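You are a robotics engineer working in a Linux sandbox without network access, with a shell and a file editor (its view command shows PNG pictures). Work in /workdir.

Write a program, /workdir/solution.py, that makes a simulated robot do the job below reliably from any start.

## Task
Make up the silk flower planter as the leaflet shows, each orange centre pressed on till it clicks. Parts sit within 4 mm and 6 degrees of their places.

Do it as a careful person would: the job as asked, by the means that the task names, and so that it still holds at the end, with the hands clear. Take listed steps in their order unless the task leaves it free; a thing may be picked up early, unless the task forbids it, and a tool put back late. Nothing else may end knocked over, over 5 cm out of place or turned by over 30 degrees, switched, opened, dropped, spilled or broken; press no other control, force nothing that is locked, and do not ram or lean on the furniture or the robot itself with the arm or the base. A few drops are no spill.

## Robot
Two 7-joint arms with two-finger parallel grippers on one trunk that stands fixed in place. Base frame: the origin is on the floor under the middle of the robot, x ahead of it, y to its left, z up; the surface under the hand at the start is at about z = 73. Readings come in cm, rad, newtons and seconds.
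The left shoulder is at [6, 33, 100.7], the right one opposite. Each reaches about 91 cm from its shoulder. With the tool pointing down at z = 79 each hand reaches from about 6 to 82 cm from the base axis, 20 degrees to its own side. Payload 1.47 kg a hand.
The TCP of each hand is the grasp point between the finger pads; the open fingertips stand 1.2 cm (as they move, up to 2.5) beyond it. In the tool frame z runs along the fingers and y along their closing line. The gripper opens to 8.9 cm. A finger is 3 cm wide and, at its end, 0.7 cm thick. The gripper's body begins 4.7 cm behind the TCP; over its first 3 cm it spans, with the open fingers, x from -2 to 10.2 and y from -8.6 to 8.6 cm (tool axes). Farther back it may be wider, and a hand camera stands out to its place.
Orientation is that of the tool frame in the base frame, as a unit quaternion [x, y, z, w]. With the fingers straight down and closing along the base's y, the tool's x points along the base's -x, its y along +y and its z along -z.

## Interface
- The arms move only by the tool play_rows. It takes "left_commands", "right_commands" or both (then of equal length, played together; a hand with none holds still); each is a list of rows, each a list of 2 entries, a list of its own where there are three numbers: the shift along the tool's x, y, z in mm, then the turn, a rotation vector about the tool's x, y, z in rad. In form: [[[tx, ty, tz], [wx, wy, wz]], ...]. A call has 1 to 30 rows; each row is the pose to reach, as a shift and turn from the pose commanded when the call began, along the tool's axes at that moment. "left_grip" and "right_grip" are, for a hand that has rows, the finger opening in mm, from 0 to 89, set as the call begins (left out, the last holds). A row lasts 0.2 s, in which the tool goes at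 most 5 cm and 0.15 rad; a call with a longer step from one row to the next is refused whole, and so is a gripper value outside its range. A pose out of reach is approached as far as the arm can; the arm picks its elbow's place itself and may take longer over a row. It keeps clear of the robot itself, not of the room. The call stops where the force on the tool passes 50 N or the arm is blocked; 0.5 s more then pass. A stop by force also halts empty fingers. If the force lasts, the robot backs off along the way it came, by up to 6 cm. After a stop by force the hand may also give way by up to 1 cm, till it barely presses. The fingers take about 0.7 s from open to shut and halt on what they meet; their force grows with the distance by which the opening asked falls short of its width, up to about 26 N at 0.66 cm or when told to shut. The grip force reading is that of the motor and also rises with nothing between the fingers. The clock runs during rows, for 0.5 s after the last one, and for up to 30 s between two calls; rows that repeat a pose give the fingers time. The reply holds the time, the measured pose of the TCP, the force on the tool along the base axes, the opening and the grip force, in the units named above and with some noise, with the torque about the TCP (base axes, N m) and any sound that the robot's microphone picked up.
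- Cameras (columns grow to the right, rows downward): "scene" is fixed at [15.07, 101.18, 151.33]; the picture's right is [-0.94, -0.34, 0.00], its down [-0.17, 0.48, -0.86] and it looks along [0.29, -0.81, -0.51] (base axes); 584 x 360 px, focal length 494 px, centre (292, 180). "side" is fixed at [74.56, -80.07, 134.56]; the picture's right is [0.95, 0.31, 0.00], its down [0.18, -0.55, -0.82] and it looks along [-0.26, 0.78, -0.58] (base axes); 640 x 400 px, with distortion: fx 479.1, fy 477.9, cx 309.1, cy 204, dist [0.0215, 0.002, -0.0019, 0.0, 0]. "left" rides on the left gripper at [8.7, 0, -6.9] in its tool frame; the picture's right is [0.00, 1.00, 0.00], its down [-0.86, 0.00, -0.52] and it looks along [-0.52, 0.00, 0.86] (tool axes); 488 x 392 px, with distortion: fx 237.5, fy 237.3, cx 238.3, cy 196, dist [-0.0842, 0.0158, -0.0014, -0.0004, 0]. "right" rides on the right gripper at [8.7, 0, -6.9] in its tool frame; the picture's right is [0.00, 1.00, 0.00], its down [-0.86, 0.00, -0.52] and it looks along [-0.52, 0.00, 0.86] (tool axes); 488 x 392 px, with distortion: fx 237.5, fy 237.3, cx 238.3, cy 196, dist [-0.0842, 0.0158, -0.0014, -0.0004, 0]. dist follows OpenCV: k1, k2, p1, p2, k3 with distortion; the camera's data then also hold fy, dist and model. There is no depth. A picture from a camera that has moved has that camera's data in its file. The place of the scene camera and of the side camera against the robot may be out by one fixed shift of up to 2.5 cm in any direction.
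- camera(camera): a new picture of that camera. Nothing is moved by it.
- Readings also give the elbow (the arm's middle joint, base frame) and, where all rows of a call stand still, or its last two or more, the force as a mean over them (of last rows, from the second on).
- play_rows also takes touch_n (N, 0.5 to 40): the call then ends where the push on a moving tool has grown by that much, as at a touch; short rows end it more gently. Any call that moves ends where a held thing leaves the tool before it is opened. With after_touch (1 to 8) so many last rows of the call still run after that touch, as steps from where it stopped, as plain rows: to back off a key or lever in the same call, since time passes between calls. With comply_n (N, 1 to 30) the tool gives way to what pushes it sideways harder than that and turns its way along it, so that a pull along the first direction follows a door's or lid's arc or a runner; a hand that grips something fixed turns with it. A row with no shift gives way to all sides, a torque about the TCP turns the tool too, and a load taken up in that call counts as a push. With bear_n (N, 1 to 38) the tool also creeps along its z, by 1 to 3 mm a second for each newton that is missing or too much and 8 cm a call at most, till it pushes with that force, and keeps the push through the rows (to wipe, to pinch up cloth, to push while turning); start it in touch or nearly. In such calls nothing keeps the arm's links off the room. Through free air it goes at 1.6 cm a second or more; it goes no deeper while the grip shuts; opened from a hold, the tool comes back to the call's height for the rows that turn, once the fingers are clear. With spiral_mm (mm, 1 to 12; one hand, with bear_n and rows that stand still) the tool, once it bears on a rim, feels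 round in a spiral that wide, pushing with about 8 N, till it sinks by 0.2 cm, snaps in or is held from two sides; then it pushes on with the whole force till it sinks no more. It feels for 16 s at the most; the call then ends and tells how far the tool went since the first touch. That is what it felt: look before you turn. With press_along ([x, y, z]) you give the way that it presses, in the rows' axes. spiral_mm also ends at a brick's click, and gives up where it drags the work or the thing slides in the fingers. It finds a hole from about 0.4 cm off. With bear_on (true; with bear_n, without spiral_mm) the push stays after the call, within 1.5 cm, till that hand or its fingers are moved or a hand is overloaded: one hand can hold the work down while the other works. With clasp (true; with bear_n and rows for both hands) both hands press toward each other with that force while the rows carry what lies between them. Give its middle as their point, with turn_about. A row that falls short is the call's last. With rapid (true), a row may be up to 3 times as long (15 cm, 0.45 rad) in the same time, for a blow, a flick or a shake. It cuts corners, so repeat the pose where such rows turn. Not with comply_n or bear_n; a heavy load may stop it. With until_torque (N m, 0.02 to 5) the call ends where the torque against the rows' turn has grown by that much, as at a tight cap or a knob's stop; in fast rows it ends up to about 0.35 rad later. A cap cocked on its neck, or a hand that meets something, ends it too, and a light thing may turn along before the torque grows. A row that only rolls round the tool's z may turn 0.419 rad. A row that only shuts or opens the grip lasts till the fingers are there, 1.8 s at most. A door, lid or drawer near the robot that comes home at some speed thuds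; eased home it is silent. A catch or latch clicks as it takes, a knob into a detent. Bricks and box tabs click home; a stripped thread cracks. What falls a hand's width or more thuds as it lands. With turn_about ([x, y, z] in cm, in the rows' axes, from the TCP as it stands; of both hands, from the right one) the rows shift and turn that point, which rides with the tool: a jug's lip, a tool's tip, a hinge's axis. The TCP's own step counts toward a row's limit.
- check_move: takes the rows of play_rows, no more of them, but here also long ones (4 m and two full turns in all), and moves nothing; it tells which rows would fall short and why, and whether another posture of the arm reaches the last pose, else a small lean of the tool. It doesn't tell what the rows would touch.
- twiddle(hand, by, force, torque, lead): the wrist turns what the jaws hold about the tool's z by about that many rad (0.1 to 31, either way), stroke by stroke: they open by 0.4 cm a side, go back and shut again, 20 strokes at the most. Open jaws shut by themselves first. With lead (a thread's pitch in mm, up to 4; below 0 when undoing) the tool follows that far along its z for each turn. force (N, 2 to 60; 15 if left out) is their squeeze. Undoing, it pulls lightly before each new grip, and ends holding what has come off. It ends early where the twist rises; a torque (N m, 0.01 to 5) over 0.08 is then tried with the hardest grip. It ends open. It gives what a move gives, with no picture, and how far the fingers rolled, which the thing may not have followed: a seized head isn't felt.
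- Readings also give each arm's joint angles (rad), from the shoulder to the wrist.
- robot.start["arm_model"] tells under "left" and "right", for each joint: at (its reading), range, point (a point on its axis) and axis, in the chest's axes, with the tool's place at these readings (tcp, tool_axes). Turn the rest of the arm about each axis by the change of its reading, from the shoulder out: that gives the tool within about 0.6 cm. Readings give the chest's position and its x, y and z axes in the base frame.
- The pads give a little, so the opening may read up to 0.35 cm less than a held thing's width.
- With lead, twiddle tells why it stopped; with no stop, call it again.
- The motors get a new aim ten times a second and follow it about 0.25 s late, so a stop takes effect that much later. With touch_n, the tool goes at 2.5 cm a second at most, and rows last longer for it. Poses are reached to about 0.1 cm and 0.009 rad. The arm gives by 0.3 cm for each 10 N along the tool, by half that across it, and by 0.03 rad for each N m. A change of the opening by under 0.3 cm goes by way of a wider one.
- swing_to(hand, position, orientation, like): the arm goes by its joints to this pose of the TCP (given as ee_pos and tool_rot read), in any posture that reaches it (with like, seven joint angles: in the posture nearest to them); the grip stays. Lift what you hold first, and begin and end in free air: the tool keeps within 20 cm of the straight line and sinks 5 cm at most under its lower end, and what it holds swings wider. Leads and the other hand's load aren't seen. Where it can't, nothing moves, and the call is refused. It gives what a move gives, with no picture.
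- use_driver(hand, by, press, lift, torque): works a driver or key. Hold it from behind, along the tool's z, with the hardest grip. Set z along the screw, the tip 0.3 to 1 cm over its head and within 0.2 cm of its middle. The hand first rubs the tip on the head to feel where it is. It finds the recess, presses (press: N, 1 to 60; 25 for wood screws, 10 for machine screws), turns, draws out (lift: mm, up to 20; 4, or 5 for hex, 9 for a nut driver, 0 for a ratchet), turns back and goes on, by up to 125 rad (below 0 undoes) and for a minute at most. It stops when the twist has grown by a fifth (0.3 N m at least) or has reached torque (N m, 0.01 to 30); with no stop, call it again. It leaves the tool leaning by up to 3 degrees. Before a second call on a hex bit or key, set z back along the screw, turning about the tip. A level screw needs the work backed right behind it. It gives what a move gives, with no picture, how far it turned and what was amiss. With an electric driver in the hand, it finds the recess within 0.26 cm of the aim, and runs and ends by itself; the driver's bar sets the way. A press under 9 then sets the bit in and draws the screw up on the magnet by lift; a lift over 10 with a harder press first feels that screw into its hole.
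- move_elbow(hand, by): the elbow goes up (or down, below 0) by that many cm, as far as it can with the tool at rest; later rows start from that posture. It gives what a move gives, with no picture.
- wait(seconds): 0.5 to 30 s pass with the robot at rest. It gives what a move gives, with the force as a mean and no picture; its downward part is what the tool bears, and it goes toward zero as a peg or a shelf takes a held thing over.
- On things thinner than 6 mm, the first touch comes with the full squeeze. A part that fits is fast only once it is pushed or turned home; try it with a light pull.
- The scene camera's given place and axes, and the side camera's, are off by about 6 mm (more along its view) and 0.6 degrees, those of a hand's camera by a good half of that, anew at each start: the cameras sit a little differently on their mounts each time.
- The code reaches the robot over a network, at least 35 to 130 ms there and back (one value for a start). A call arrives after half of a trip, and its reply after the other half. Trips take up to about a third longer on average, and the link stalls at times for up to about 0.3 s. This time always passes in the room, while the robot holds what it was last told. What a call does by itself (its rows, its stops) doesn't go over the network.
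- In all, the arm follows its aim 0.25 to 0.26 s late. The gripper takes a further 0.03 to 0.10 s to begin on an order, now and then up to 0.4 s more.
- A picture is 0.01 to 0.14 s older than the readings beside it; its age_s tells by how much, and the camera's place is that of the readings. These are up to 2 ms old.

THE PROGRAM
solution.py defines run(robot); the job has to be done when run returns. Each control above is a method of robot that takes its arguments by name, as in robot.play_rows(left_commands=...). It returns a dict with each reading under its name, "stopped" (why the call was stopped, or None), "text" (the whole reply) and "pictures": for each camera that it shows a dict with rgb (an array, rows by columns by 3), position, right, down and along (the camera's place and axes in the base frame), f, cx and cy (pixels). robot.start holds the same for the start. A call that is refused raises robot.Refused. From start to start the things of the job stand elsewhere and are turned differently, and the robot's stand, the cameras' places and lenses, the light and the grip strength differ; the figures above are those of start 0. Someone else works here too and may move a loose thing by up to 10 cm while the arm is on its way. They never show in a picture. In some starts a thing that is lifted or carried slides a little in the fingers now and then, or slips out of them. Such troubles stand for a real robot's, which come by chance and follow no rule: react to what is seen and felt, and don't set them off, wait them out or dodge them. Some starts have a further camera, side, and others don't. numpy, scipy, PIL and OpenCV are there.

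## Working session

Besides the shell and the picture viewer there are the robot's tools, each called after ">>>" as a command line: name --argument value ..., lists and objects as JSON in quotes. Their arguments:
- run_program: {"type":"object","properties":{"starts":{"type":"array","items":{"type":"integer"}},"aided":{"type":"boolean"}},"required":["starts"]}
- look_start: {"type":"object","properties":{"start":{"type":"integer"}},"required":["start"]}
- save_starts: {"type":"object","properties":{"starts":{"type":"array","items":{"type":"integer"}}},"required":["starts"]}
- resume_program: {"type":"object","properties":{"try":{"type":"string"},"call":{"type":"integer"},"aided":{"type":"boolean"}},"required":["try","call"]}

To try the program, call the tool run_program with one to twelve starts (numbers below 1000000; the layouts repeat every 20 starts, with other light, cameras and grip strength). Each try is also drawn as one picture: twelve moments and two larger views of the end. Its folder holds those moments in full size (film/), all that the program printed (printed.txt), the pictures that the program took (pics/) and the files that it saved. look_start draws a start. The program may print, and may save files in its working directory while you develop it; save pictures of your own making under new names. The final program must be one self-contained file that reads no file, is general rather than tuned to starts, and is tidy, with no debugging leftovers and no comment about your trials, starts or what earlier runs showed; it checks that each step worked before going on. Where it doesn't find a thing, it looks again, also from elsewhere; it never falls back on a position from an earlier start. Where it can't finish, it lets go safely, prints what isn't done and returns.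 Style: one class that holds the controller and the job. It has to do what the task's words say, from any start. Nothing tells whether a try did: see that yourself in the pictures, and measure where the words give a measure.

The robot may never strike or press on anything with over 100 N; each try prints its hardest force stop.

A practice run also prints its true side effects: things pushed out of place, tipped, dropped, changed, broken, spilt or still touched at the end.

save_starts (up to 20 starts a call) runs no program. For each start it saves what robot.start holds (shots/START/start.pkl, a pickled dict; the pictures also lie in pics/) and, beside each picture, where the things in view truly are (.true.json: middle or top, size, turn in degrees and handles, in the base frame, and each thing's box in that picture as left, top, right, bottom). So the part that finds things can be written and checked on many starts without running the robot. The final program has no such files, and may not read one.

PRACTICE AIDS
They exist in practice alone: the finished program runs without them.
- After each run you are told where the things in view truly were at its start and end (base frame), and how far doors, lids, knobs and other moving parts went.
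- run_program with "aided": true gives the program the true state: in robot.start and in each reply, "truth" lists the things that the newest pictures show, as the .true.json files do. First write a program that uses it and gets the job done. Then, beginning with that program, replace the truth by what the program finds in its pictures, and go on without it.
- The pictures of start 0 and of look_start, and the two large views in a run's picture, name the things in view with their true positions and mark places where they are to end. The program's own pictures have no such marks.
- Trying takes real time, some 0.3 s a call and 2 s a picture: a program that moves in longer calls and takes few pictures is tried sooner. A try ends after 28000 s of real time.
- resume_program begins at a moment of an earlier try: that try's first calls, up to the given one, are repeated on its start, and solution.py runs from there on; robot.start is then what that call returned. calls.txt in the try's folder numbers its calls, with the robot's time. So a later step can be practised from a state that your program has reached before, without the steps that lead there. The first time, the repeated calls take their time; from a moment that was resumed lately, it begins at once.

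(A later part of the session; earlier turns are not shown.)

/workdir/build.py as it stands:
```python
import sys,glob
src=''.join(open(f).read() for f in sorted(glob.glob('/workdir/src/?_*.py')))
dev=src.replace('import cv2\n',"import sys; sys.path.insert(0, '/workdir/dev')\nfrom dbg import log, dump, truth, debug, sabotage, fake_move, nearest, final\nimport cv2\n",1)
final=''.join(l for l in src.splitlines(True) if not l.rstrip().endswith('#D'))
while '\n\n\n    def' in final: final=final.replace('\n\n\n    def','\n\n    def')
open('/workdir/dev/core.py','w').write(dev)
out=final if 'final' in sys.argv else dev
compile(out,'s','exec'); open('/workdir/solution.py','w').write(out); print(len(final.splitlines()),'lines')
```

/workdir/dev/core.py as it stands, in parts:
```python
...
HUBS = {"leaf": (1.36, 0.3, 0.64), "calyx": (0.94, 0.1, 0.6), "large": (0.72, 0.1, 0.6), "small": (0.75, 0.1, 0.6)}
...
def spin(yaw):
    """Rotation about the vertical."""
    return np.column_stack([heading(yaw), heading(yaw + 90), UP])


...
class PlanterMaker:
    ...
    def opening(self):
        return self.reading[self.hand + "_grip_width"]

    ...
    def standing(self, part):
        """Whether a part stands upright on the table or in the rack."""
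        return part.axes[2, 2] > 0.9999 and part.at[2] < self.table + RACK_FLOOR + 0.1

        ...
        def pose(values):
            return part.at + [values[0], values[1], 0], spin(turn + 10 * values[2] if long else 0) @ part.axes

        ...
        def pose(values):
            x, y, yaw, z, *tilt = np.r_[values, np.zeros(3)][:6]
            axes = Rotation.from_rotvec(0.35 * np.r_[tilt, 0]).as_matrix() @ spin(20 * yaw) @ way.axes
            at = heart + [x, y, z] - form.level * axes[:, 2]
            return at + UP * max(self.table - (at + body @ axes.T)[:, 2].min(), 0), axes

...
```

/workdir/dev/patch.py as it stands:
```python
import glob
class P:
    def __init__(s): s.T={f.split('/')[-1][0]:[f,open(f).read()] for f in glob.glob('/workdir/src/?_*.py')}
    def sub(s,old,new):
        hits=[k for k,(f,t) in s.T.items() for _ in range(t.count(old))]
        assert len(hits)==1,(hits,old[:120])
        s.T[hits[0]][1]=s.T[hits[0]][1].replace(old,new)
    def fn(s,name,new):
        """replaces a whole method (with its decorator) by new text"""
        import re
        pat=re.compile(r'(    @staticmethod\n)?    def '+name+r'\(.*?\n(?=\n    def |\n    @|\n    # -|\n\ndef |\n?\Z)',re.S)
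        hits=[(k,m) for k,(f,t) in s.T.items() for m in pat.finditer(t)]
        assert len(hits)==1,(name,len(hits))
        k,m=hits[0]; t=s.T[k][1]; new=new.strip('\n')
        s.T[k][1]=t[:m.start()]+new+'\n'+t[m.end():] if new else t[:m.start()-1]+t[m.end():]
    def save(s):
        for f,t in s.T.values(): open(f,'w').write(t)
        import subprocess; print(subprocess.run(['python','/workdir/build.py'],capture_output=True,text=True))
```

```bash
cd /workdir && python - <<'E'
import glob,re
for f in sorted(glob.glob('runs/*/log.txt')):
    L=open(f).read().splitlines()
    for i,l in enumerate(L):
        m=re.match(r'\s+FOUND (\w+) .* tilt (\d+)',l)
        if m and 20<int(m.group(2)):
            m=re.match(r'\s+FOUND (\w+) \[.*?\] tilt (\d+)',l)
            if not m or int(m.group(2))<20: continue
            kind=m.group(1)
            if kind not in('calyx','large','small','centre'): continue
            out=[]
            for l2 in L[i+1:i+60]:
                if 'FOUND' in l2: break
                if 'BAD GRASP' in l2 or 'MISHAP' in l2 or 'grasp' in l2 or 'set down' in l2: out.append(l2.strip()[:70])
                g=re.search(r"w ([\d.]+) \{'\w+_grip': ([\d.]+)",l2)
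                if g and float(g.group(1))*10>float(g.group(2))+1: out.append('w'+g.group(1))
            print(f[5:19],kind,m.group(2),' | '.join(out[:4]))
E
```

```text
016_start465/l small 180 grasp [38.3 33.3 76.  65.7 35.   0. ] 10.7 | w3.0 | BAD GRASP True 3.0 | MISHAP the yellow small could not be gripped
016_start465/l small 180 grasp [ 37.8  32.5  75.7 243.6 -56.    0. ] 11.1 | w3.01 | BAD GRASP True 3.01 | MISHAP the yellow small could not be gripped
016_start465/l small 180 grasp [ 38.2  33.6  76.  213.6  25.    0. ] 11.9 | w3.05 | BAD GRASP True 3.05 | MISHAP the yellow small could not be gripped
016_start465/l small 180 grasp [ 38.   32.6  75.7 260.6 -56.    0. ] 11.2 | w3.01 | BAD GRASP True 3.01 | MISHAP the yellow small could not be gripped
016_start465/l small 180 grasp [ 38.5  33.7  76.  151.8  35.    0. ] 12.3 | w3.0 | BAD GRASP True 3.0 | MISHAP the yellow small could not be gripped
016_start465/l small 180 grasp [38.5 34.1 76.  81.7 25.   0. ] 14.5 | w2.96 | BAD GRASP True 2.96 | MISHAP the yellow small could not be gripped
018_start507/l calyx 180 grasp [ 49.8  30.   75.7 159.8 -56.    0. ] 11.2 | BAD GRASP True 0.01 | MISHAP the green calyx could not be gripped
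018_start507/l calyx 180 grasp [ 51.5  29.5  75.7 156.3 -56.    0. ] 14.6 | w2.91 | set down [48.3 11.4 76.9 10.  46.   0. ] part pitch 124 rise 0
021_start1007/ centre 89 grasp [  44.3   -4.1   76.  -165.1   25.     0. ] 5.6 | w1.57 | set down [ 51.7  -2.2  75.5 -70.  -64.2   0. ] part pitch -64 rise 0
021_start886/l small 180 grasp [ 30.8   4.   76.5 -20.    0.    0. ] 0.0 | w3.99 | MISHAP the pink small could not be taken to its place
021_start886/l small 180 MISHAP the pink small could not be taken to its place
021_start886/l small 180 MISHAP the pink small could not be taken to its place
021_start886/l small 180 MISHAP the pink small could not be taken to its place
021_start886/l small 180 MISHAP the pink small could not be taken to its place
021_start886/l small 180 MISHAP the pink small could not be taken to its place
021_start911/l centre 89 grasp [ 43.7  18.8  76.1 191.9  25.    0. ] 9.8 | w1.61 | set down [ 39.8   2.2  75.5  80.  -64.1   0. ] part pitch -64 rise 0
021_start954/l centre 91 grasp [ 43.7  -7.7  76.1 -17.3  25.    0. ] 4.7 | w1.54 | set down [ 39.7  -2.3  75.5 -70.  -65.8   0. ] part pitch -66 rise 0
025_start1283/ small 180 grasp [ 38.2  11.4  75.8  66.8 -56.    0. ] 9.9 | w3.74 | set down [35.5  2.2 76.9 20.  46.   0. ] part pitch 124 rise 0
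025_start1367/ small 70 grasp [47.1  5.7 76.3  2.8 25.   0. ] 1.9 | w3.76 | set down [ 48.7  -8.   75.8  60.  -45.    0. ] part pitch -45 rise 0
025_start1367/ centre 90 grasp [  57.7    6.6   76.  -133.1  -25.     0. ] 20.5 | w1.59 | set down [ 46.2   0.   76.3 -20.  -25.    0. ] part pitch -115 rise 0
025_start1367/ centre 90 grasp [ 45.4   0.1  76.  -18.7  25.    0. ] 4.7 | w1.57 | set down [ 51.7  -6.8  75.5 -70.  -65.    0. ] part pitch -65 rise 0
026_start1448/ centre 32 MISHAP the orange centre could not be taken to its place
026_start1448/ centre 30 MISHAP the orange centre could not be taken to its place
026_start1448/ centre 149 MISHAP the orange centre could not be taken to its place
026_start1448/ centre 150 MISHAP the orange centre could not be taken to its place
026_start1448/ centre 30 MISHAP the orange centre could not be taken to its place
026_start1448/ centre 31 MISHAP the orange centre could not be taken to its place
026_start1492/ calyx 180 grasp [ 42.5  22.9  75.7  31.  -56.    0. ] 10.3 | w2.94 | set down [ 40.9 -10.   76.9  20.   46.    0. ] part pitch 124 rise 0
```

```bash
cd /workdir && cp -r src tmp/src_v8b && diff -r src tmp/src_v8 && echo src_same; grep -n "moves" src/*.py | cut -c1-200; sed -n 25,90p src/g_hand.py | cut -c1-170
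```

```text
src_same
src/d_survey.py:115:                          hole=None, lost=False, hemmed=False, moves=0)
src/e_plan.py:169:        near = [other for other in self.loose(*SLIP_ONS) if other is not part and other.moves < 3
src/e_plan.py:192:            if part.moves < 3 and all(self.grasp(part, grip, later)[0] > grip.cost + 3.5 for grip in self.grips(part.kind)):
src/g_hand.py:38:            if seen.overlap < (0.4 if part.moves > 3 or tall else 0.6) or np.linalg.norm(seen.at - part.at) > 1.5:
src/g_hand.py:39:                part.moves += 1
src/g_hand.py:114:        part.moves += 1
src/g_hand.py:185:        held.part.moves += 1
src/g_hand.py:335:        held.part.at[:2], held.part.moves = target[:2], 0
src/g_hand.py:355:        part.moves += 1 if np.isfinite(cost) else 4
src/h_job.py:24:            if part.hole and part.kind == kind != "centre" and part.moves < 2 and self.share(part, views[0], part.colour) < 0.3:
src/h_job.py:25:                part.moves += 1
src/h_job.py:33:                    if abs(error) > (3.3 if part.kind == "leaf" else 4) and part.moves < 4:
        """Whether the fingers' opening tells that the held part has turned in them."""
        self.check_hold()
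        return abs(self.opening() - self.held.width) > (0.45 if self.held.part.kind in HUBS else 0.13)

    def inspect(self, part, grip, yaw):
        """Looks at a standing part from near by and notes just where it is."""
        form = KINDS[part.kind]
        tall = part.kind == "stem"
        views = self.look(part.at + form.level * UP, yaw + 45 * SIDE[self.hand] * tall, 24, 17 + 4 * tall,
                          self.terrain(), max(grip.opening, 5.0), grip.pitch)
        if views:
            seen = self.measure(part, views)
            log('  inspect', part.kind, (seen.at - part.at).round(2), round(wrapped(bearing(seen.axes[:, 0]) - bearing(part.axes[:, 0])), 1), round(seen.overlap, 2))  #D
            if seen.overlap < (0.4 if part.moves > 3 or tall else 0.6) or np.linalg.norm(seen.at - part.at) > 1.5:
                part.moves += 1
                self.lose(part, "is not where it was")
            part.at, part.axes = seen.at, seen.axes

    def pick(self, part, grip):
        """Takes a part up."""
        self.use(grip.hand)
        terrain = self.surroundings(part)
        if self.standing(part):
            self.inspect(part, grip, self.grasp(part, grip, terrain)[1][3])
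        cost, pose = self.grasp(part, grip, terrain)
        if not np.isfinite(cost):
            raise RuntimeError(f"there is no room for the fingers at the {part.kind}")
        log('  grasp', pose.round(1), round(cost, 1))  #D
        top = np.vstack(self.pieces(part, whole=True))[:, 2].max()
        above = raised(pose, max(top + 1.0 - pose[2] + fingertip(grip.width), 1.5))
        self.travel(above, grip.opening, [pose])
        self.settle(above)
        view = self.photograph()
        log('  last look', round(self.share(part, view, part.colour), 2), round(self.share(part, view, "table"), 2))  #D
        if self.share(part, view, "table") > 0.5 + self.share(part, view, part.colour):
            self.lose(part, "is not where it was")
        if not any(other.hole for other in self.parts) and self.planter_amiss(view):
            log('  DOUBT AT PICK')  #D
            if self.follow_planter():
                raise RuntimeError("the planter has been moved")
            self.travel(above, grip.opening, [pose])
            self.settle(above)
        there = self.slide(pose, 0.35, touch=4)
        if not there and self.tool(self.hand)[0][2] < pose[2] + 0.1:
            there, pose = True, raised(pose, 0.1)
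        if there:
            self.settle(pose)
            there = self.set_fingers(grip.shut)
        empty = self.opening() < grip.shut + 0.15
        if not there or empty or abs(self.opening() - grip.width) > 0.42:
            log('  BAD GRASP', there, self.opening())  #D
            if not there or not empty:
                self.shunned[self.hand].append(pose)
            self.set_fingers(grip.opening)
            self.slide(above)
            self.lose(part, "could not be gripped")
        at, axes = self.tool(self.hand)
        foot = (part.at - at) @ axes
        foot[1] = foot[1] if grip.wing else GRIP_SHIFT
        axes = tool_axes(pose[3:]).T @ part.axes
        form = KINDS[part.kind]
        low = min(([x, 0, fingertip(grip.width)] - foot) @ axes[:, 2] for x in (-1.5, 1.5))
        self.held = Record(part=part, hand=self.hand, foot=foot, axes=axes, pitch=upright_pitch(axes[:, 2]),
                           turn=grip.turn, width=self.opening(), opening=grip.opening, shut=grip.shut,
                           sure=self.standing(part), drop=max(form.drop, PLANTER_TOP + 0.5 - form.seat - low))
        if not (grip.wing and self.draw_out()):
```

```bash
cd /workdir && python - <<'E'
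import sys; sys.path.insert(0,'/workdir/dev')
from patch import P
p=P()
p.sub("hole=None, lost=False, hemmed=False, moves=0)","hole=None, lost=False, hemmed=False, moves=0, doubts=0)")
p.sub('''        """Looks at a standing part from near by and notes just where it is."""''',
      '''        """Looks at a standing part from near by and notes just where it is. Each search for it lowers the match needed."""''')
p.sub('''            if seen.overlap < (0.4 if part.moves > 3 or tall else 0.6) or np.linalg.norm(seen.at - part.at) > 1.5:
                part.moves += 1
''','''            if seen.overlap < (0.4 if tall else 0.6) * 0.8 ** part.doubts or np.linalg.norm(seen.at - part.at) > 1.5:
                part.doubts += 1
''')
p.sub('''        if not there or empty or abs(self.opening() - grip.width) > 0.42:
''','''        taper = 0.35 * (part.kind in HUBS and not self.standing(part))
        if not there or empty or not -0.42 - taper < self.opening() - grip.width < 0.42:
''')
p.sub('''        part.axes, part.hole, part.hemmed = spin(self.pose[self.hand][3] + held.turn), hole, False
''','''        part.axes, part.hole, part.hemmed, part.doubts = spin(self.pose[self.hand][3] + held.turn), hole, False, 0
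''')
p.save()
E
python dev/lint.py; diff -r src tmp/src_v8; echo '{"p":{"calyx":0.8,"small":0.3,"large":0.3},"each":1,"tilt":[20,60],"move":0}' > dev/cfg.json; cat dev/summ.py | head -40
```

```text
CompletedProcess(args=['python', '/workdir/build.py'], returncode=0, stdout='1644 lines\n', stderr='')
undefined self. set() unused methods set()
undefined names set() unused set()
long lines []
diff -r src/d_survey.py tmp/src_v8/d_survey.py
115c115
<                           hole=None, lost=False, hemmed=False, moves=0, doubts=0)
---
>                           hole=None, lost=False, hemmed=False, moves=0)
diff -r src/g_hand.py tmp/src_v8/g_hand.py
30c30
<         """Looks at a standing part from near by and notes just where it is. Each search for it lowers the match needed."""
---
>         """Looks at a standing part from near by and notes just where it is."""
38,39c38,39
<             if seen.overlap < (0.4 if tall else 0.6) * 0.8 ** part.doubts or np.linalg.norm(seen.at - part.at) > 1.5:
<                 part.doubts += 1
---
>             if seen.overlap < (0.4 if part.moves > 3 or tall else 0.6) or np.linalg.norm(seen.at - part.at) > 1.5:
>                 part.moves += 1
74,75c74
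<         taper = 0.35 * (part.kind in HUBS and not self.standing(part))
<         if not there or empty or not -0.42 - taper < self.opening() - grip.width < 0.42:
---
>         if not there or empty or abs(self.opening() - grip.width) > 0.42:
125c124
<         part.axes, part.hole, part.hemmed, part.doubts = spin(self.pose[self.hand][3] + held.turn), hole, False, 0
---
>         part.axes, part.hole, part.hemmed = spin(self.pose[self.hand][3] + held.turn), hole, False
import sys,re,glob,os
import numpy as np
def sq(s): return re.sub(r'np\.float\d+\(([^)]*)\)',r'\1',re.sub(r' +',' ',s)).replace('[ ','[').replace(' ]',']').strip()
for run in sorted(sum([glob.glob('/workdir/runs/'+a+'*') for a in sys.argv[1:]],[])):
    L=open(run+'/log.txt').read().split('\n'); blocks=[[('survey','','')]]; pic=call=t=''
    for l in L:
        if l.startswith('  #'):
            w=l.split(); call=w[0]
            if w[1].startswith('pic'): pic=w[1]
            elif w[1]=='check': blocks[-1].append(('  CHECK '+(re.search(r'\(row \d+: ([^;(]*)',l) or [0,l[-80:]])[1],call,pic))
            else:
                t=w[1]; rest=re.sub(r'\{.*\}','',l.split(' w ')[1]).split(None,1)
                if len(rest)>1 and 'stopped' in rest[1] and 'touch' not in rest[1][:45]: blocks[-1].append(('  STOP '+rest[1][:110],call,pic))
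            continue
        if l.startswith('PLAN '): blocks.append([])
        blocks[-1].append((l,call,pic))
    print('==',run[14:],call,t,len(blocks)-1,'plans |',sq(open(run+'/printed.txt').read()[-300:].replace('\n',' ')))
    for b in blocks:
        notes=[]; pr=[l for l,_,_ in b if 'probe' in l]
        for l,c,p in b[1:]:
            w=l.split()
            if not w: continue
            if w[0]=='review':
                if abs(float(w[3]))>3 or float(w[4])<0.6: notes.append(p+' '+sq(l))
            elif w[0]=='last':
                if not float(w[2])>0.4 or float(w[3])>0.2: notes.append(p+' '+sq(l))
            elif w[0]=='slip':
                v=[float(x) for x in re.search(r'\[([^\]]*)\]',l).group(1).split()]
                if np.abs(v).max()>0.2: notes.append(p+' '+sq(l))
            elif w[0]=='push':
                if float(w[1])>12: notes.append(sq(l))
            elif w[0]=='WAYS': notes.append(sq(l).replace('None, ','').replace(', ',' '))
            elif w[0].isupper() and w[0]!='TRUE': notes.append((c+' '+p+' ' if w[0] in('MISHAP','BLOB','SABOTAGE','STOP','DOUBT','BAD','STRAIGHTEN') else '')+sq(l)[:210])
        if len(pr)>2: notes.append(f'{len(pr)} probes: '+' '.join(sq(re.search(r'foot (\[.*\])',l).group(1))+re.search(r'entry (\S+)',l).group(1) for l in pr[-4:]))
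        if notes: print(' ',b[0][1],sq(b[0][0])[5:70],'|',' | '.join(dict.fromkeys(notes))[:int(os.environ.get('W',700))])
```

>>> run_program --starts '[2086,2178,2030,2067,2143,2199,2214,2101]' --aided true

```text
start 2086: the program ran to its end; ended at 1064 s after 661 calls; force stops 0; side effects: none; picture: runs/033_start2086/film.png
truly, at the start (base frame, cm): flower planter middle [54.3, 4.0, 75.4], turned -90.0 degrees; flower stem middle [51.0, 23.5, 80.0], turned -72.0 degrees; leaf pair middle [40.8, 11.4, 73.7], turned -179.0 degrees; flower calyx middle [40.3, 31.1, 73.5], turned 168.0 degrees; large pink petal cup middle [41.5, -2.2, 74.0], turned 160.0 degrees; small pink petal cup middle [62.9, -15.2, 74.0], turned 11.0 degrees; flower stem middle [54.6, 24.7, 80.0], turned -72.0 degrees; leaf pair middle [64.7, 25.5, 73.7], turned -89.0 degrees; flower calyx middle [32.7, 37.5, 73.5], turned 18.0 degrees; large yellow petal cup middle [51.9, -22.3, 74.0], turned 172.0 degrees; small yellow petal cup middle [34.0, 22.5, 74.0], turned -36.0 degrees; flower stem middle [58.2, 25.9, 80.0], turned -72.0 degrees; leaf pair middle [55.4, 35.1, 73.7], turned -18.0 degrees; flower calyx middle [41.4, 6.2, 73.5], turned 60.0 degrees; large purple petal cup middle [63.5, -4.4, 74.0], turned 0.0 degrees; small purple petal cup middle [30.8, 4.0, 74.0], turned -31.0 degrees
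truly, at the end (base frame, cm): flower planter middle [54.3, 4.0, 75.4], turned -90.0 degrees; flower stem middle [55.1, 12.8, 81.0], turned -72.0 degrees; leaf pair middle [55.2, 3.9, 80.8], turned -90.0 degrees; flower calyx middle [55.1, 3.9, 84.6], turned 63.0 degrees; large pink petal cup middle [55.1, 12.8, 86.1], turned 139.0 degrees; small pink petal cup middle [55.1, 12.8, 86.9], turned 3.0 degrees; flower stem middle [55.1, 3.9, 81.0], turned -70.0 degrees; leaf pair middle [55.1, 12.8, 80.8], turned -90.0 degrees; flower calyx middle [55.1, -4.9, 84.6], turned -61.0 degrees; large yellow petal cup middle [55.1, 3.9, 86.1], turned 173.0 degrees; small yellow petal cup middle [55.1, 4.0, 86.9], turned -39.0 degrees; flower stem middle [55.1, -4.9, 81.0], turned -71.0 degrees; leaf pair middle [55.1, -4.8, 80.8], turned -89.0 degrees; flower calyx middle [55.2, 12.8, 84.6], turned 31.0 degrees; large purple petal cup middle [55.1, -4.8, 86.1], turned -39.0 degrees; small purple petal cup middle [55.1, -4.8, 86.9], turned -35.0 degrees
The planter is made up.

start 2178: the program ran to its end; ended at 1257 s after 792 calls; force stops 0; side effects: none; picture: runs/033_start2178/film.png
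truly, at the start (base frame, cm): flower planter middle [63.8, -7.9, 75.4], turned -90.0 degrees; flower stem middle [59.1, 8.9, 80.0], turned -88.0 degrees; leaf pair middle [57.5, 19.6, 73.7], turned -60.0 degrees; flower calyx middle [85.3, 17.2, 73.5], turned 106.0 degrees; large pink petal cup middle [60.6, -28.6, 74.0], turned -1.0 degrees; small pink petal cup middle [49.5, -12.3, 74.0], turned 180.0 degrees; flower stem middle [62.9, 9.0, 80.0], turned -88.0 degrees; leaf pair middle [52.5, -5.2, 73.7], turned 143.0 degrees; flower calyx middle [41.6, 15.3, 73.5], turned -67.0 degrees; large yellow petal cup middle [36.9, -33.4, 74.0], turned -165.0 degrees; small yellow petal cup middle [39.2, -3.9, 74.0], turned -128.0 degrees; flower stem middle [66.7, 9.1, 80.0], turned -88.0 degrees; leaf pair middle [68.3, 14.5, 73.7], turned -2.0 degrees; flower calyx middle [36.7, -15.6, 73.5], turned -107.0 degrees; large purple petal cup middle [49.3, -33.9, 74.0], turned -84.0 degrees; small purple petal cup middle [64.4, -36.3, 74.0], turned -39.0 degrees
truly, at the end (base frame, cm): flower planter middle [63.8, -7.9, 75.4], turned -90.0 degrees; flower stem middle [64.7, 0.9, 81.0], turned -98.0 degrees; leaf pair middle [64.7, 0.9, 80.8], turned -90.0 degrees; large pink petal cup middle [64.7, 0.9, 86.1], turned 39.0 degrees; small pink petal cup middle [64.7, 0.9, 86.9], turned 177.0 degrees; flower stem middle [64.6, -7.9, 81.0], turned -80.0 degrees; leaf pair middle [64.5, -16.6, 80.8], turned 89.0 degrees; flower calyx middle [64.6, -8.0, 84.6], turned -77.0 degrees; large yellow petal cup middle [64.5, -7.9, 86.1], turned 138.0 degrees; small yellow petal cup middle [64.6, -7.9, 86.9], turned -132.0 degrees; flower stem middle [64.5, -16.7, 81.0],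 turned -9.0 degrees; leaf pair middle [64.5, -7.9, 80.8], turned -91.0 degrees; flower calyx middle [64.7, 0.9, 84.6], turned -107.0 degrees; large purple petal cup middle [64.5, -16.7, 86.1], turned -67.0 degrees; small purple petal cup middle [64.5, -16.7, 86.9], turned -88.0 degrees; bow pick middle [61.2, -12.3, 77.5], turned 90.0 degrees
The planter is made up.

start 2030: the program ran to its end; ended at 1215 s after 767 calls; force stops 0; side effects: none; picture: runs/033_start2030/film.png
truly, at the start (base frame, cm): flower planter middle [59.4, -8.8, 75.4], turned -91.0 degrees; flower stem middle [57.4, 9.0, 80.0], turned -90.0 degrees; leaf pair middle [46.3, 18.1, 73.7], turned 108.0 degrees; flower calyx middle [37.8, 18.1, 73.5], turned 73.0 degrees; large pink petal cup middle [64.6, -29.2, 74.0], turned -150.0 degrees; small pink petal cup middle [37.8, -36.2, 74.0], turned -112.0 degrees; flower stem middle [61.2, 9.0, 80.0], turned -90.0 degrees; leaf pair middle [56.0, 16.6, 73.7], turned 10.0 degrees; flower calyx middle [38.9, 10.4, 73.5], turned 134.0 degrees; large yellow petal cup middle [80.6, -33.2, 74.0], turned 59.0 degrees; small yellow petal cup middle [48.6, -5.0, 74.0], turned 89.0 degrees; flower stem middle [65.0, 9.0, 80.0], turned -90.0 degrees; leaf pair middle [76.4, 20.3, 73.7], turned -2.0 degrees; flower calyx middle [48.9, -17.2, 73.5], turned -83.0 degrees; large purple petal cup middle [47.2, -25.2, 74.0], turned 98.0 degrees; small purple petal cup middle [56.3, -26.2, 74.0], turned 30.0 degrees
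truly, at the end (base frame, cm): flower planter middle [59.4, -8.8, 75.4], turned -91.0 degrees; flower stem middle [60.3, -0.1, 81.0], turned -111.0 degrees; leaf pair middle [60.3, -8.9, 80.8], turned 89.0 degrees; flower calyx middle [60.2, -8.9, 84.6], turned 72.0 degrees; large pink petal cup middle [60.3, -0.1, 86.1], turned -177.0 degrees; small pink petal cup middle [60.3, -0.1, 86.9], turned -101.0 degrees; flower stem middle [60.2, -8.9, 81.0], turned -100.0 degrees; leaf pair middle [60.1, -17.6, 80.8], turned -91.0 degrees; flower calyx middle [60.3, -0.1, 84.6], turned 138.0 degrees; large yellow petal cup middle [60.2, -8.9, 86.1], turned -24.0 degrees; small yellow petal cup middle [60.2, -8.9, 86.9], turned 92.0 degrees; flower stem middle [60.1, -17.7, 81.0], turned -129.0 degrees; leaf pair middle [60.4, -0.1, 80.8], turned 87.0 degrees; flower calyx middle [60.0, -17.7, 84.6], turned -83.0 degrees; large purple petal cup middle [60.1, -17.7, 86.1], turned -22.0 degrees; small purple petal cup middle [60.1, -17.6, 86.9], turned -36.0 degrees
The planter is made up.

start 2067: the program ran to its end; ended at 733 s after 454 calls; force stops 0; side effects: none; picture: runs/033_start2067/film.png
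truly, at the start (base frame, cm): flower planter middle [66.7, -2.0, 75.4], turned 90.0 degrees; flower stem middle [59.6, 26.5, 80.0], turned -91.0 degrees; leaf pair middle [41.3, 35.9, 73.7], turned 34.0 degrees; flower calyx middle [57.2, 14.4, 73.5], turned -42.0 degrees; large pink petal cup middle [59.4, -22.0, 74.0], turned 127.0 degrees; small pink petal cup middle [46.0, -26.8, 74.0], turned 79.0 degrees; flower stem middle [63.4, 26.5, 80.0], turned -91.0 degrees; leaf pair middle [63.3, 35.9, 73.7], turned 19.0 degrees; flower calyx middle [49.9, 5.5, 73.5], turned 88.0 degrees; large yellow petal cup middle [52.0, -7.4, 74.0], turned -23.0 degrees; small yellow petal cup middle [41.4, 3.2, 74.0], turned -132.0 degrees; flower stem middle [67.2, 26.4, 80.0], turned -91.0 degrees; leaf pair middle [75.7, 32.1, 73.7], turned -51.0 degrees; flower calyx middle [51.3, 33.3, 73.5], turned 8.0 degrees; large purple petal cup middle [71.5, -24.6, 74.0], turned 63.0 degrees; small purple petal cup middle [41.2, -10.4, 74.0], turned -151.0 degrees
truly, at the end (base frame, cm): flower planter middle [66.7, -2.0, 75.4], turned 90.0 degrees; flower stem middle [66.0, -10.8, 81.0], turned -111.0 degrees; leaf pair middle [66.0, -2.0, 80.8], turned -90.0 degrees; flower calyx middle [65.7, 12.4, 73.5], turned -127.0 degrees; large pink petal cup middle [59.4, -22.0, 74.0], turned 127.0 degrees; small pink petal cup middle [46.0, -26.8, 74.0], turned 79.0 degrees; flower stem middle [65.9, -2.0, 81.0], turned -89.0 degrees; leaf pair middle [66.0, -10.8, 80.8], turned -90.0 degrees; flower calyx middle [66.0, -2.0, 84.6], turned 118.0 degrees; large yellow petal cup middle [52.0, -7.4, 74.0], turned -23.0 degrees; small yellow petal cup middle [41.4, 3.2, 74.0], turned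 -132.0 degrees; flower stem middle [65.8, 6.8, 81.0], turned -90.0 degrees; leaf pair middle [65.9, 6.8, 80.8], turned -85.0 degrees; flower calyx middle [65.9, -10.9, 84.6], turned -101.0 degrees; large purple petal cup middle [71.5, -24.6, 74.0], turned 63.0 degrees; small purple petal cup middle [41.2, -10.4, 74.0], turned -151.0 degrees
Stopped because the green calyx could not be taken to its place. Steps not done: calyx, large, small, centre.

start 2143: the program ran to its end; ended at 1195 s after 728 calls; force stops 0; side effects: none; picture: runs/033_start2143/film.png
truly, at the start (base frame, cm): flower planter middle [55.2, 9.6, 75.4], turned -88.0 degrees; flower stem middle [46.4, 30.9, 80.0], turned -97.0 degrees; leaf pair middle [48.4, 40.1, 73.7], turned -114.0 degrees; flower calyx middle [40.1, 20.7, 73.5], turned 124.0 degrees; large pink petal cup middle [45.3, -19.7, 74.0], turned -45.0 degrees; small pink petal cup middle [33.7, 7.8, 74.0], turned 5.0 degrees; flower stem middle [50.1, 30.5, 80.0], turned -97.0 degrees; leaf pair middle [37.6, 40.7, 73.7], turned 59.0 degrees; flower calyx middle [46.2, 3.7, 73.5], turned -154.0 degrees; large yellow petal cup middle [37.1, -1.0, 74.0], turned -47.0 degrees; small yellow petal cup middle [39.9, 8.6, 74.0], turned 79.0 degrees; flower stem middle [53.9, 30.0, 80.0], turned -97.0 degrees; leaf pair middle [41.7, 15.0, 73.7], turned -180.0 degrees; flower calyx middle [64.0, 12.8, 73.5], turned -126.0 degrees; large purple petal cup middle [55.7, -18.4, 74.0], turned -161.0 degrees; small purple petal cup middle [33.5, -15.0, 74.0], turned -157.0 degrees
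truly, at the end (base frame, cm): flower planter middle [55.2, 9.6, 75.4], turned -88.0 degrees; flower stem middle [55.7, 18.5, 81.0], turned -83.0 degrees; leaf pair middle [55.7, 18.5, 80.8], turned 91.0 degrees; flower calyx middle [56.0, 9.6, 84.6], turned 125.0 degrees; large pink petal cup middle [55.6, 18.5, 86.1], turned -65.0 degrees; small pink petal cup middle [55.7, 18.5, 86.9], turned 1.0 degrees; flower stem middle [56.0, 9.7, 81.0], turned -87.0 degrees; leaf pair middle [56.0, 9.6, 80.8], turned 93.0 degrees; flower calyx middle [56.4, 0.9, 84.6], turned -144.0 degrees; large yellow petal cup middle [56.0, 9.7, 86.1], turned -76.0 degrees; small yellow petal cup middle [56.0, 9.6, 86.9], turned 82.0 degrees; flower stem middle [56.4, 0.9, 81.0], turned -98.0 degrees; leaf pair middle [56.4, 0.9, 80.8], turned -88.0 degrees; flower calyx middle [55.7, 18.5, 84.6], turned -138.0 degrees; large purple petal cup middle [56.4, 0.9, 86.1], turned -162.0 degrees; small purple petal cup middle [56.4, 0.9, 86.9], turned -174.0 degrees
Stopped because the purple small could not be taken to its place. Steps not done: small, centre.

start 2199: the program ran to its end; ended at 1202 s after 721 calls; force stops 0; side effects: none; picture: runs/033_start2199/film.png
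truly, at the start (base frame, cm): flower planter middle [59.5, 2.3, 75.4], turned -90.0 degrees; flower stem middle [57.4, 19.0, 80.0], turned -90.0 degrees; leaf pair middle [74.5, 29.7, 73.7], turned -133.0 degrees; flower calyx middle [68.7, 12.5, 73.5], turned -13.0 degrees; large pink petal cup middle [55.4, -19.9, 74.0], turned -96.0 degrees; small pink petal cup middle [50.0, -6.1, 74.0], turned 81.0 degrees; flower stem middle [61.2, 19.0, 80.0], turned -90.0 degrees; leaf pair middle [42.1, 32.8, 73.7], turned -16.0 degrees; flower calyx middle [35.6, 18.7, 73.5], turned -33.0 degrees; large yellow petal cup middle [44.9, -19.4, 74.0], turned -107.0 degrees; small yellow petal cup middle [49.1, 0.9, 74.0], turned 113.0 degrees; flower stem middle [65.0, 19.0, 80.0], turned -90.0 degrees; leaf pair middle [67.1, 29.0, 73.7], turned -80.0 degrees; flower calyx middle [46.5, 25.0, 73.5], turned -24.0 degrees; large purple petal cup middle [41.3, -9.5, 74.0], turned 82.0 degrees; small purple petal cup middle [72.2, -31.8, 74.0], turned 52.0 degrees
truly, at the end (base frame, cm): flower planter middle [59.5, 2.3, 75.4], turned -90.0 degrees; flower stem middle [60.2, 11.1, 81.0], turned -79.0 degrees; leaf pair middle [60.3, 2.2, 80.8], turned -89.0 degrees; flower calyx middle [60.3, 2.3, 84.7], turned -11.0 degrees; large pink petal cup middle [60.2, 11.1, 86.1], turned 87.0 degrees; small pink petal cup middle [60.2, 11.1, 86.9], turned 85.0 degrees; flower stem middle [60.3, 2.3, 81.0], turned -110.0 degrees; leaf pair middle [60.2, 11.1, 80.8], turned -88.0 degrees; flower calyx middle [60.2, 11.1, 84.6], turned -52.0 degrees; large yellow petal cup middle [60.4, 2.2, 86.2], turned -86.0 degrees; small yellow petal cup middle [61.4, 1.2, 88.0], turned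 110.0 degrees; flower stem middle [60.3, -6.5, 81.0], turned -59.0 degrees; leaf pair middle [60.3, -6.5, 80.8], turned -90.0 degrees; flower calyx middle [60.3, -6.4, 84.6], turned -52.0 degrees; large purple petal cup middle [60.3, -6.5, 86.1], turned 112.0 degrees; small purple petal cup middle [60.3, -6.4, 86.9], turned 86.0 degrees
Stopped because the yellow small could not be taken to its place. Steps not done: small, centre.

start 2214: the program ran to its end; ended at 1314 s after 803 calls; force stops 0; side effects: none; picture: runs/033_start2214/film.png
truly, at the start (base frame, cm): flower planter middle [54.3, -2.3, 75.4], turned 98.0 degrees; flower stem middle [46.0, 18.9, 80.0], turned -101.0 degrees; leaf pair middle [31.0, 26.7, 73.7], turned 94.0 degrees; flower calyx middle [30.0, 17.5, 73.5], turned -61.0 degrees; large pink petal cup middle [28.7, -28.9, 74.0], turned -66.0 degrees; small pink petal cup middle [48.0, -26.3, 74.0], turned 143.0 degrees; flower stem middle [49.8, 18.2, 80.0], turned -101.0 degrees; leaf pair middle [51.3, 29.1, 73.7], turned -78.0 degrees; flower calyx middle [29.1, -0.4, 73.5], turned 16.0 degrees; large yellow petal cup middle [26.2, -9.3, 74.0], turned -152.0 degrees; small yellow petal cup middle [36.8, -18.2, 74.0], turned -33.0 degrees; flower stem middle [53.5, 17.5, 80.0], turned -101.0 degrees; leaf pair middle [40.1, 31.2, 73.7], turned 20.0 degrees; flower calyx middle [33.0, 11.2, 73.5], turned 14.0 degrees; large purple petal cup middle [38.5, -5.7, 74.0], turned 103.0 degrees; small purple petal cup middle [59.1, -33.0, 74.0], turned -50.0 degrees
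truly, at the end (base frame, cm): flower planter middle [54.3, -2.3, 75.4], turned 98.0 degrees; flower stem middle [53.5, -2.4, 81.0], turned -102.0 degrees; leaf pair middle [53.5, -2.5, 80.8], turned -83.0 degrees; flower calyx middle [54.7, -11.2, 84.6], turned -59.0 degrees; large pink petal cup middle [28.7, -28.9, 74.0], turned -66.0 degrees; small pink petal cup middle [48.0, -26.3, 74.0], turned 143.0 degrees; flower stem middle [52.4, 6.3, 81.0], turned -99.0 degrees; leaf pair middle [54.7, -11.1, 80.8], turned -82.0 degrees; flower calyx middle [36.3, 3.0, 74.4], turned -16.0 degrees; large yellow petal cup middle [26.2, -9.3, 74.0], turned -152.0 degrees; small yellow petal cup middle [36.8, -18.2, 74.0], turned -33.0 degrees; flower stem middle [54.7, -11.1, 81.0], turned -101.0 degrees; leaf pair middle [52.3, 6.2, 80.8], turned -82.0 degrees; flower calyx middle [53.6, -2.4, 84.6], turned 53.0 degrees; large purple petal cup middle [37.4, 3.0, 74.0], turned 74.0 degrees; small purple petal cup middle [59.1, -33.0, 74.0], turned -50.0 degrees
Stopped because the green calyx could not be taken to its place. Steps not done: calyx, large, small, centre.

start 2101: the program ran to its end; ended at 820 s after 463 calls; force stops 0; side effects: none; picture: runs/033_start2101/film.png
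truly, at the start (base frame, cm): flower planter middle [68.0, -5.0, 75.4], turned -96.0 degrees; flower stem middle [67.4, 14.7, 80.0], turned -100.0 degrees; leaf pair middle [79.4, 23.3, 73.7], turned 166.0 degrees; flower calyx middle [55.7, -8.3, 73.5], turned 115.0 degrees; large pink petal cup middle [68.1, -26.9, 74.0], turned -98.0 degrees; small pink petal cup middle [77.0, -23.3, 74.0], turned -162.0 degrees; flower stem middle [71.2, 14.0, 80.0], turned -100.0 degrees; leaf pair middle [67.0, 24.1, 73.7], turned -142.0 degrees; flower calyx middle [46.8, -19.8, 73.5], turned 118.0 degrees; large yellow petal cup middle [60.0, -33.4, 74.0], turned -88.0 degrees; small yellow petal cup middle [56.9, -18.3, 74.0], turned 21.0 degrees; flower stem middle [74.9, 13.4, 80.0], turned -100.0 degrees; leaf pair middle [49.5, 23.3, 73.7], turned -122.0 degrees; flower calyx middle [57.3, 27.7, 73.5], turned -129.0 degrees; large purple petal cup middle [81.1, -38.1, 74.0], turned 12.0 degrees; small purple petal cup middle [47.4, -30.9, 74.0], turned 65.0 degrees
truly, at the end (base frame, cm): flower planter middle [68.0, -5.0, 75.4], turned -96.0 degrees; flower stem middle [67.9, -13.8, 81.0], turned -130.0 degrees; leaf pair middle [67.9, -13.7, 80.8], turned -97.0 degrees; flower calyx middle [64.9, -4.3, 78.6], turned 78.0 degrees; large pink petal cup middle [68.1, -26.9, 74.0], turned -98.0 degrees; small pink petal cup middle [77.0, -23.3, 74.0], turned -162.0 degrees; flower stem middle [68.8, -5.0, 81.0], turned -109.0 degrees; leaf pair middle [68.9, -5.1, 80.8], turned 83.0 degrees; flower calyx middle [69.7, 3.7, 84.6], turned 108.0 degrees; large yellow petal cup middle [60.0, -33.4, 74.0], turned -88.0 degrees; small yellow petal cup middle [56.9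, -18.3, 74.0], turned 21.0 degrees; flower stem middle [69.7, 3.7, 81.0], turned -120.0 degrees; leaf pair middle [69.7, 3.7, 80.8], turned -96.0 degrees; flower calyx middle [67.9, -13.8, 84.6], turned 161.0 degrees; large purple petal cup middle [81.1, -38.1, 74.0], turned 12.0 degrees; small purple petal cup middle [47.4, -30.9, 74.0], turned 65.0 degrees
Stopped because the green calyx could not be taken to its place. Steps not done: calyx, large, small, centre.
```

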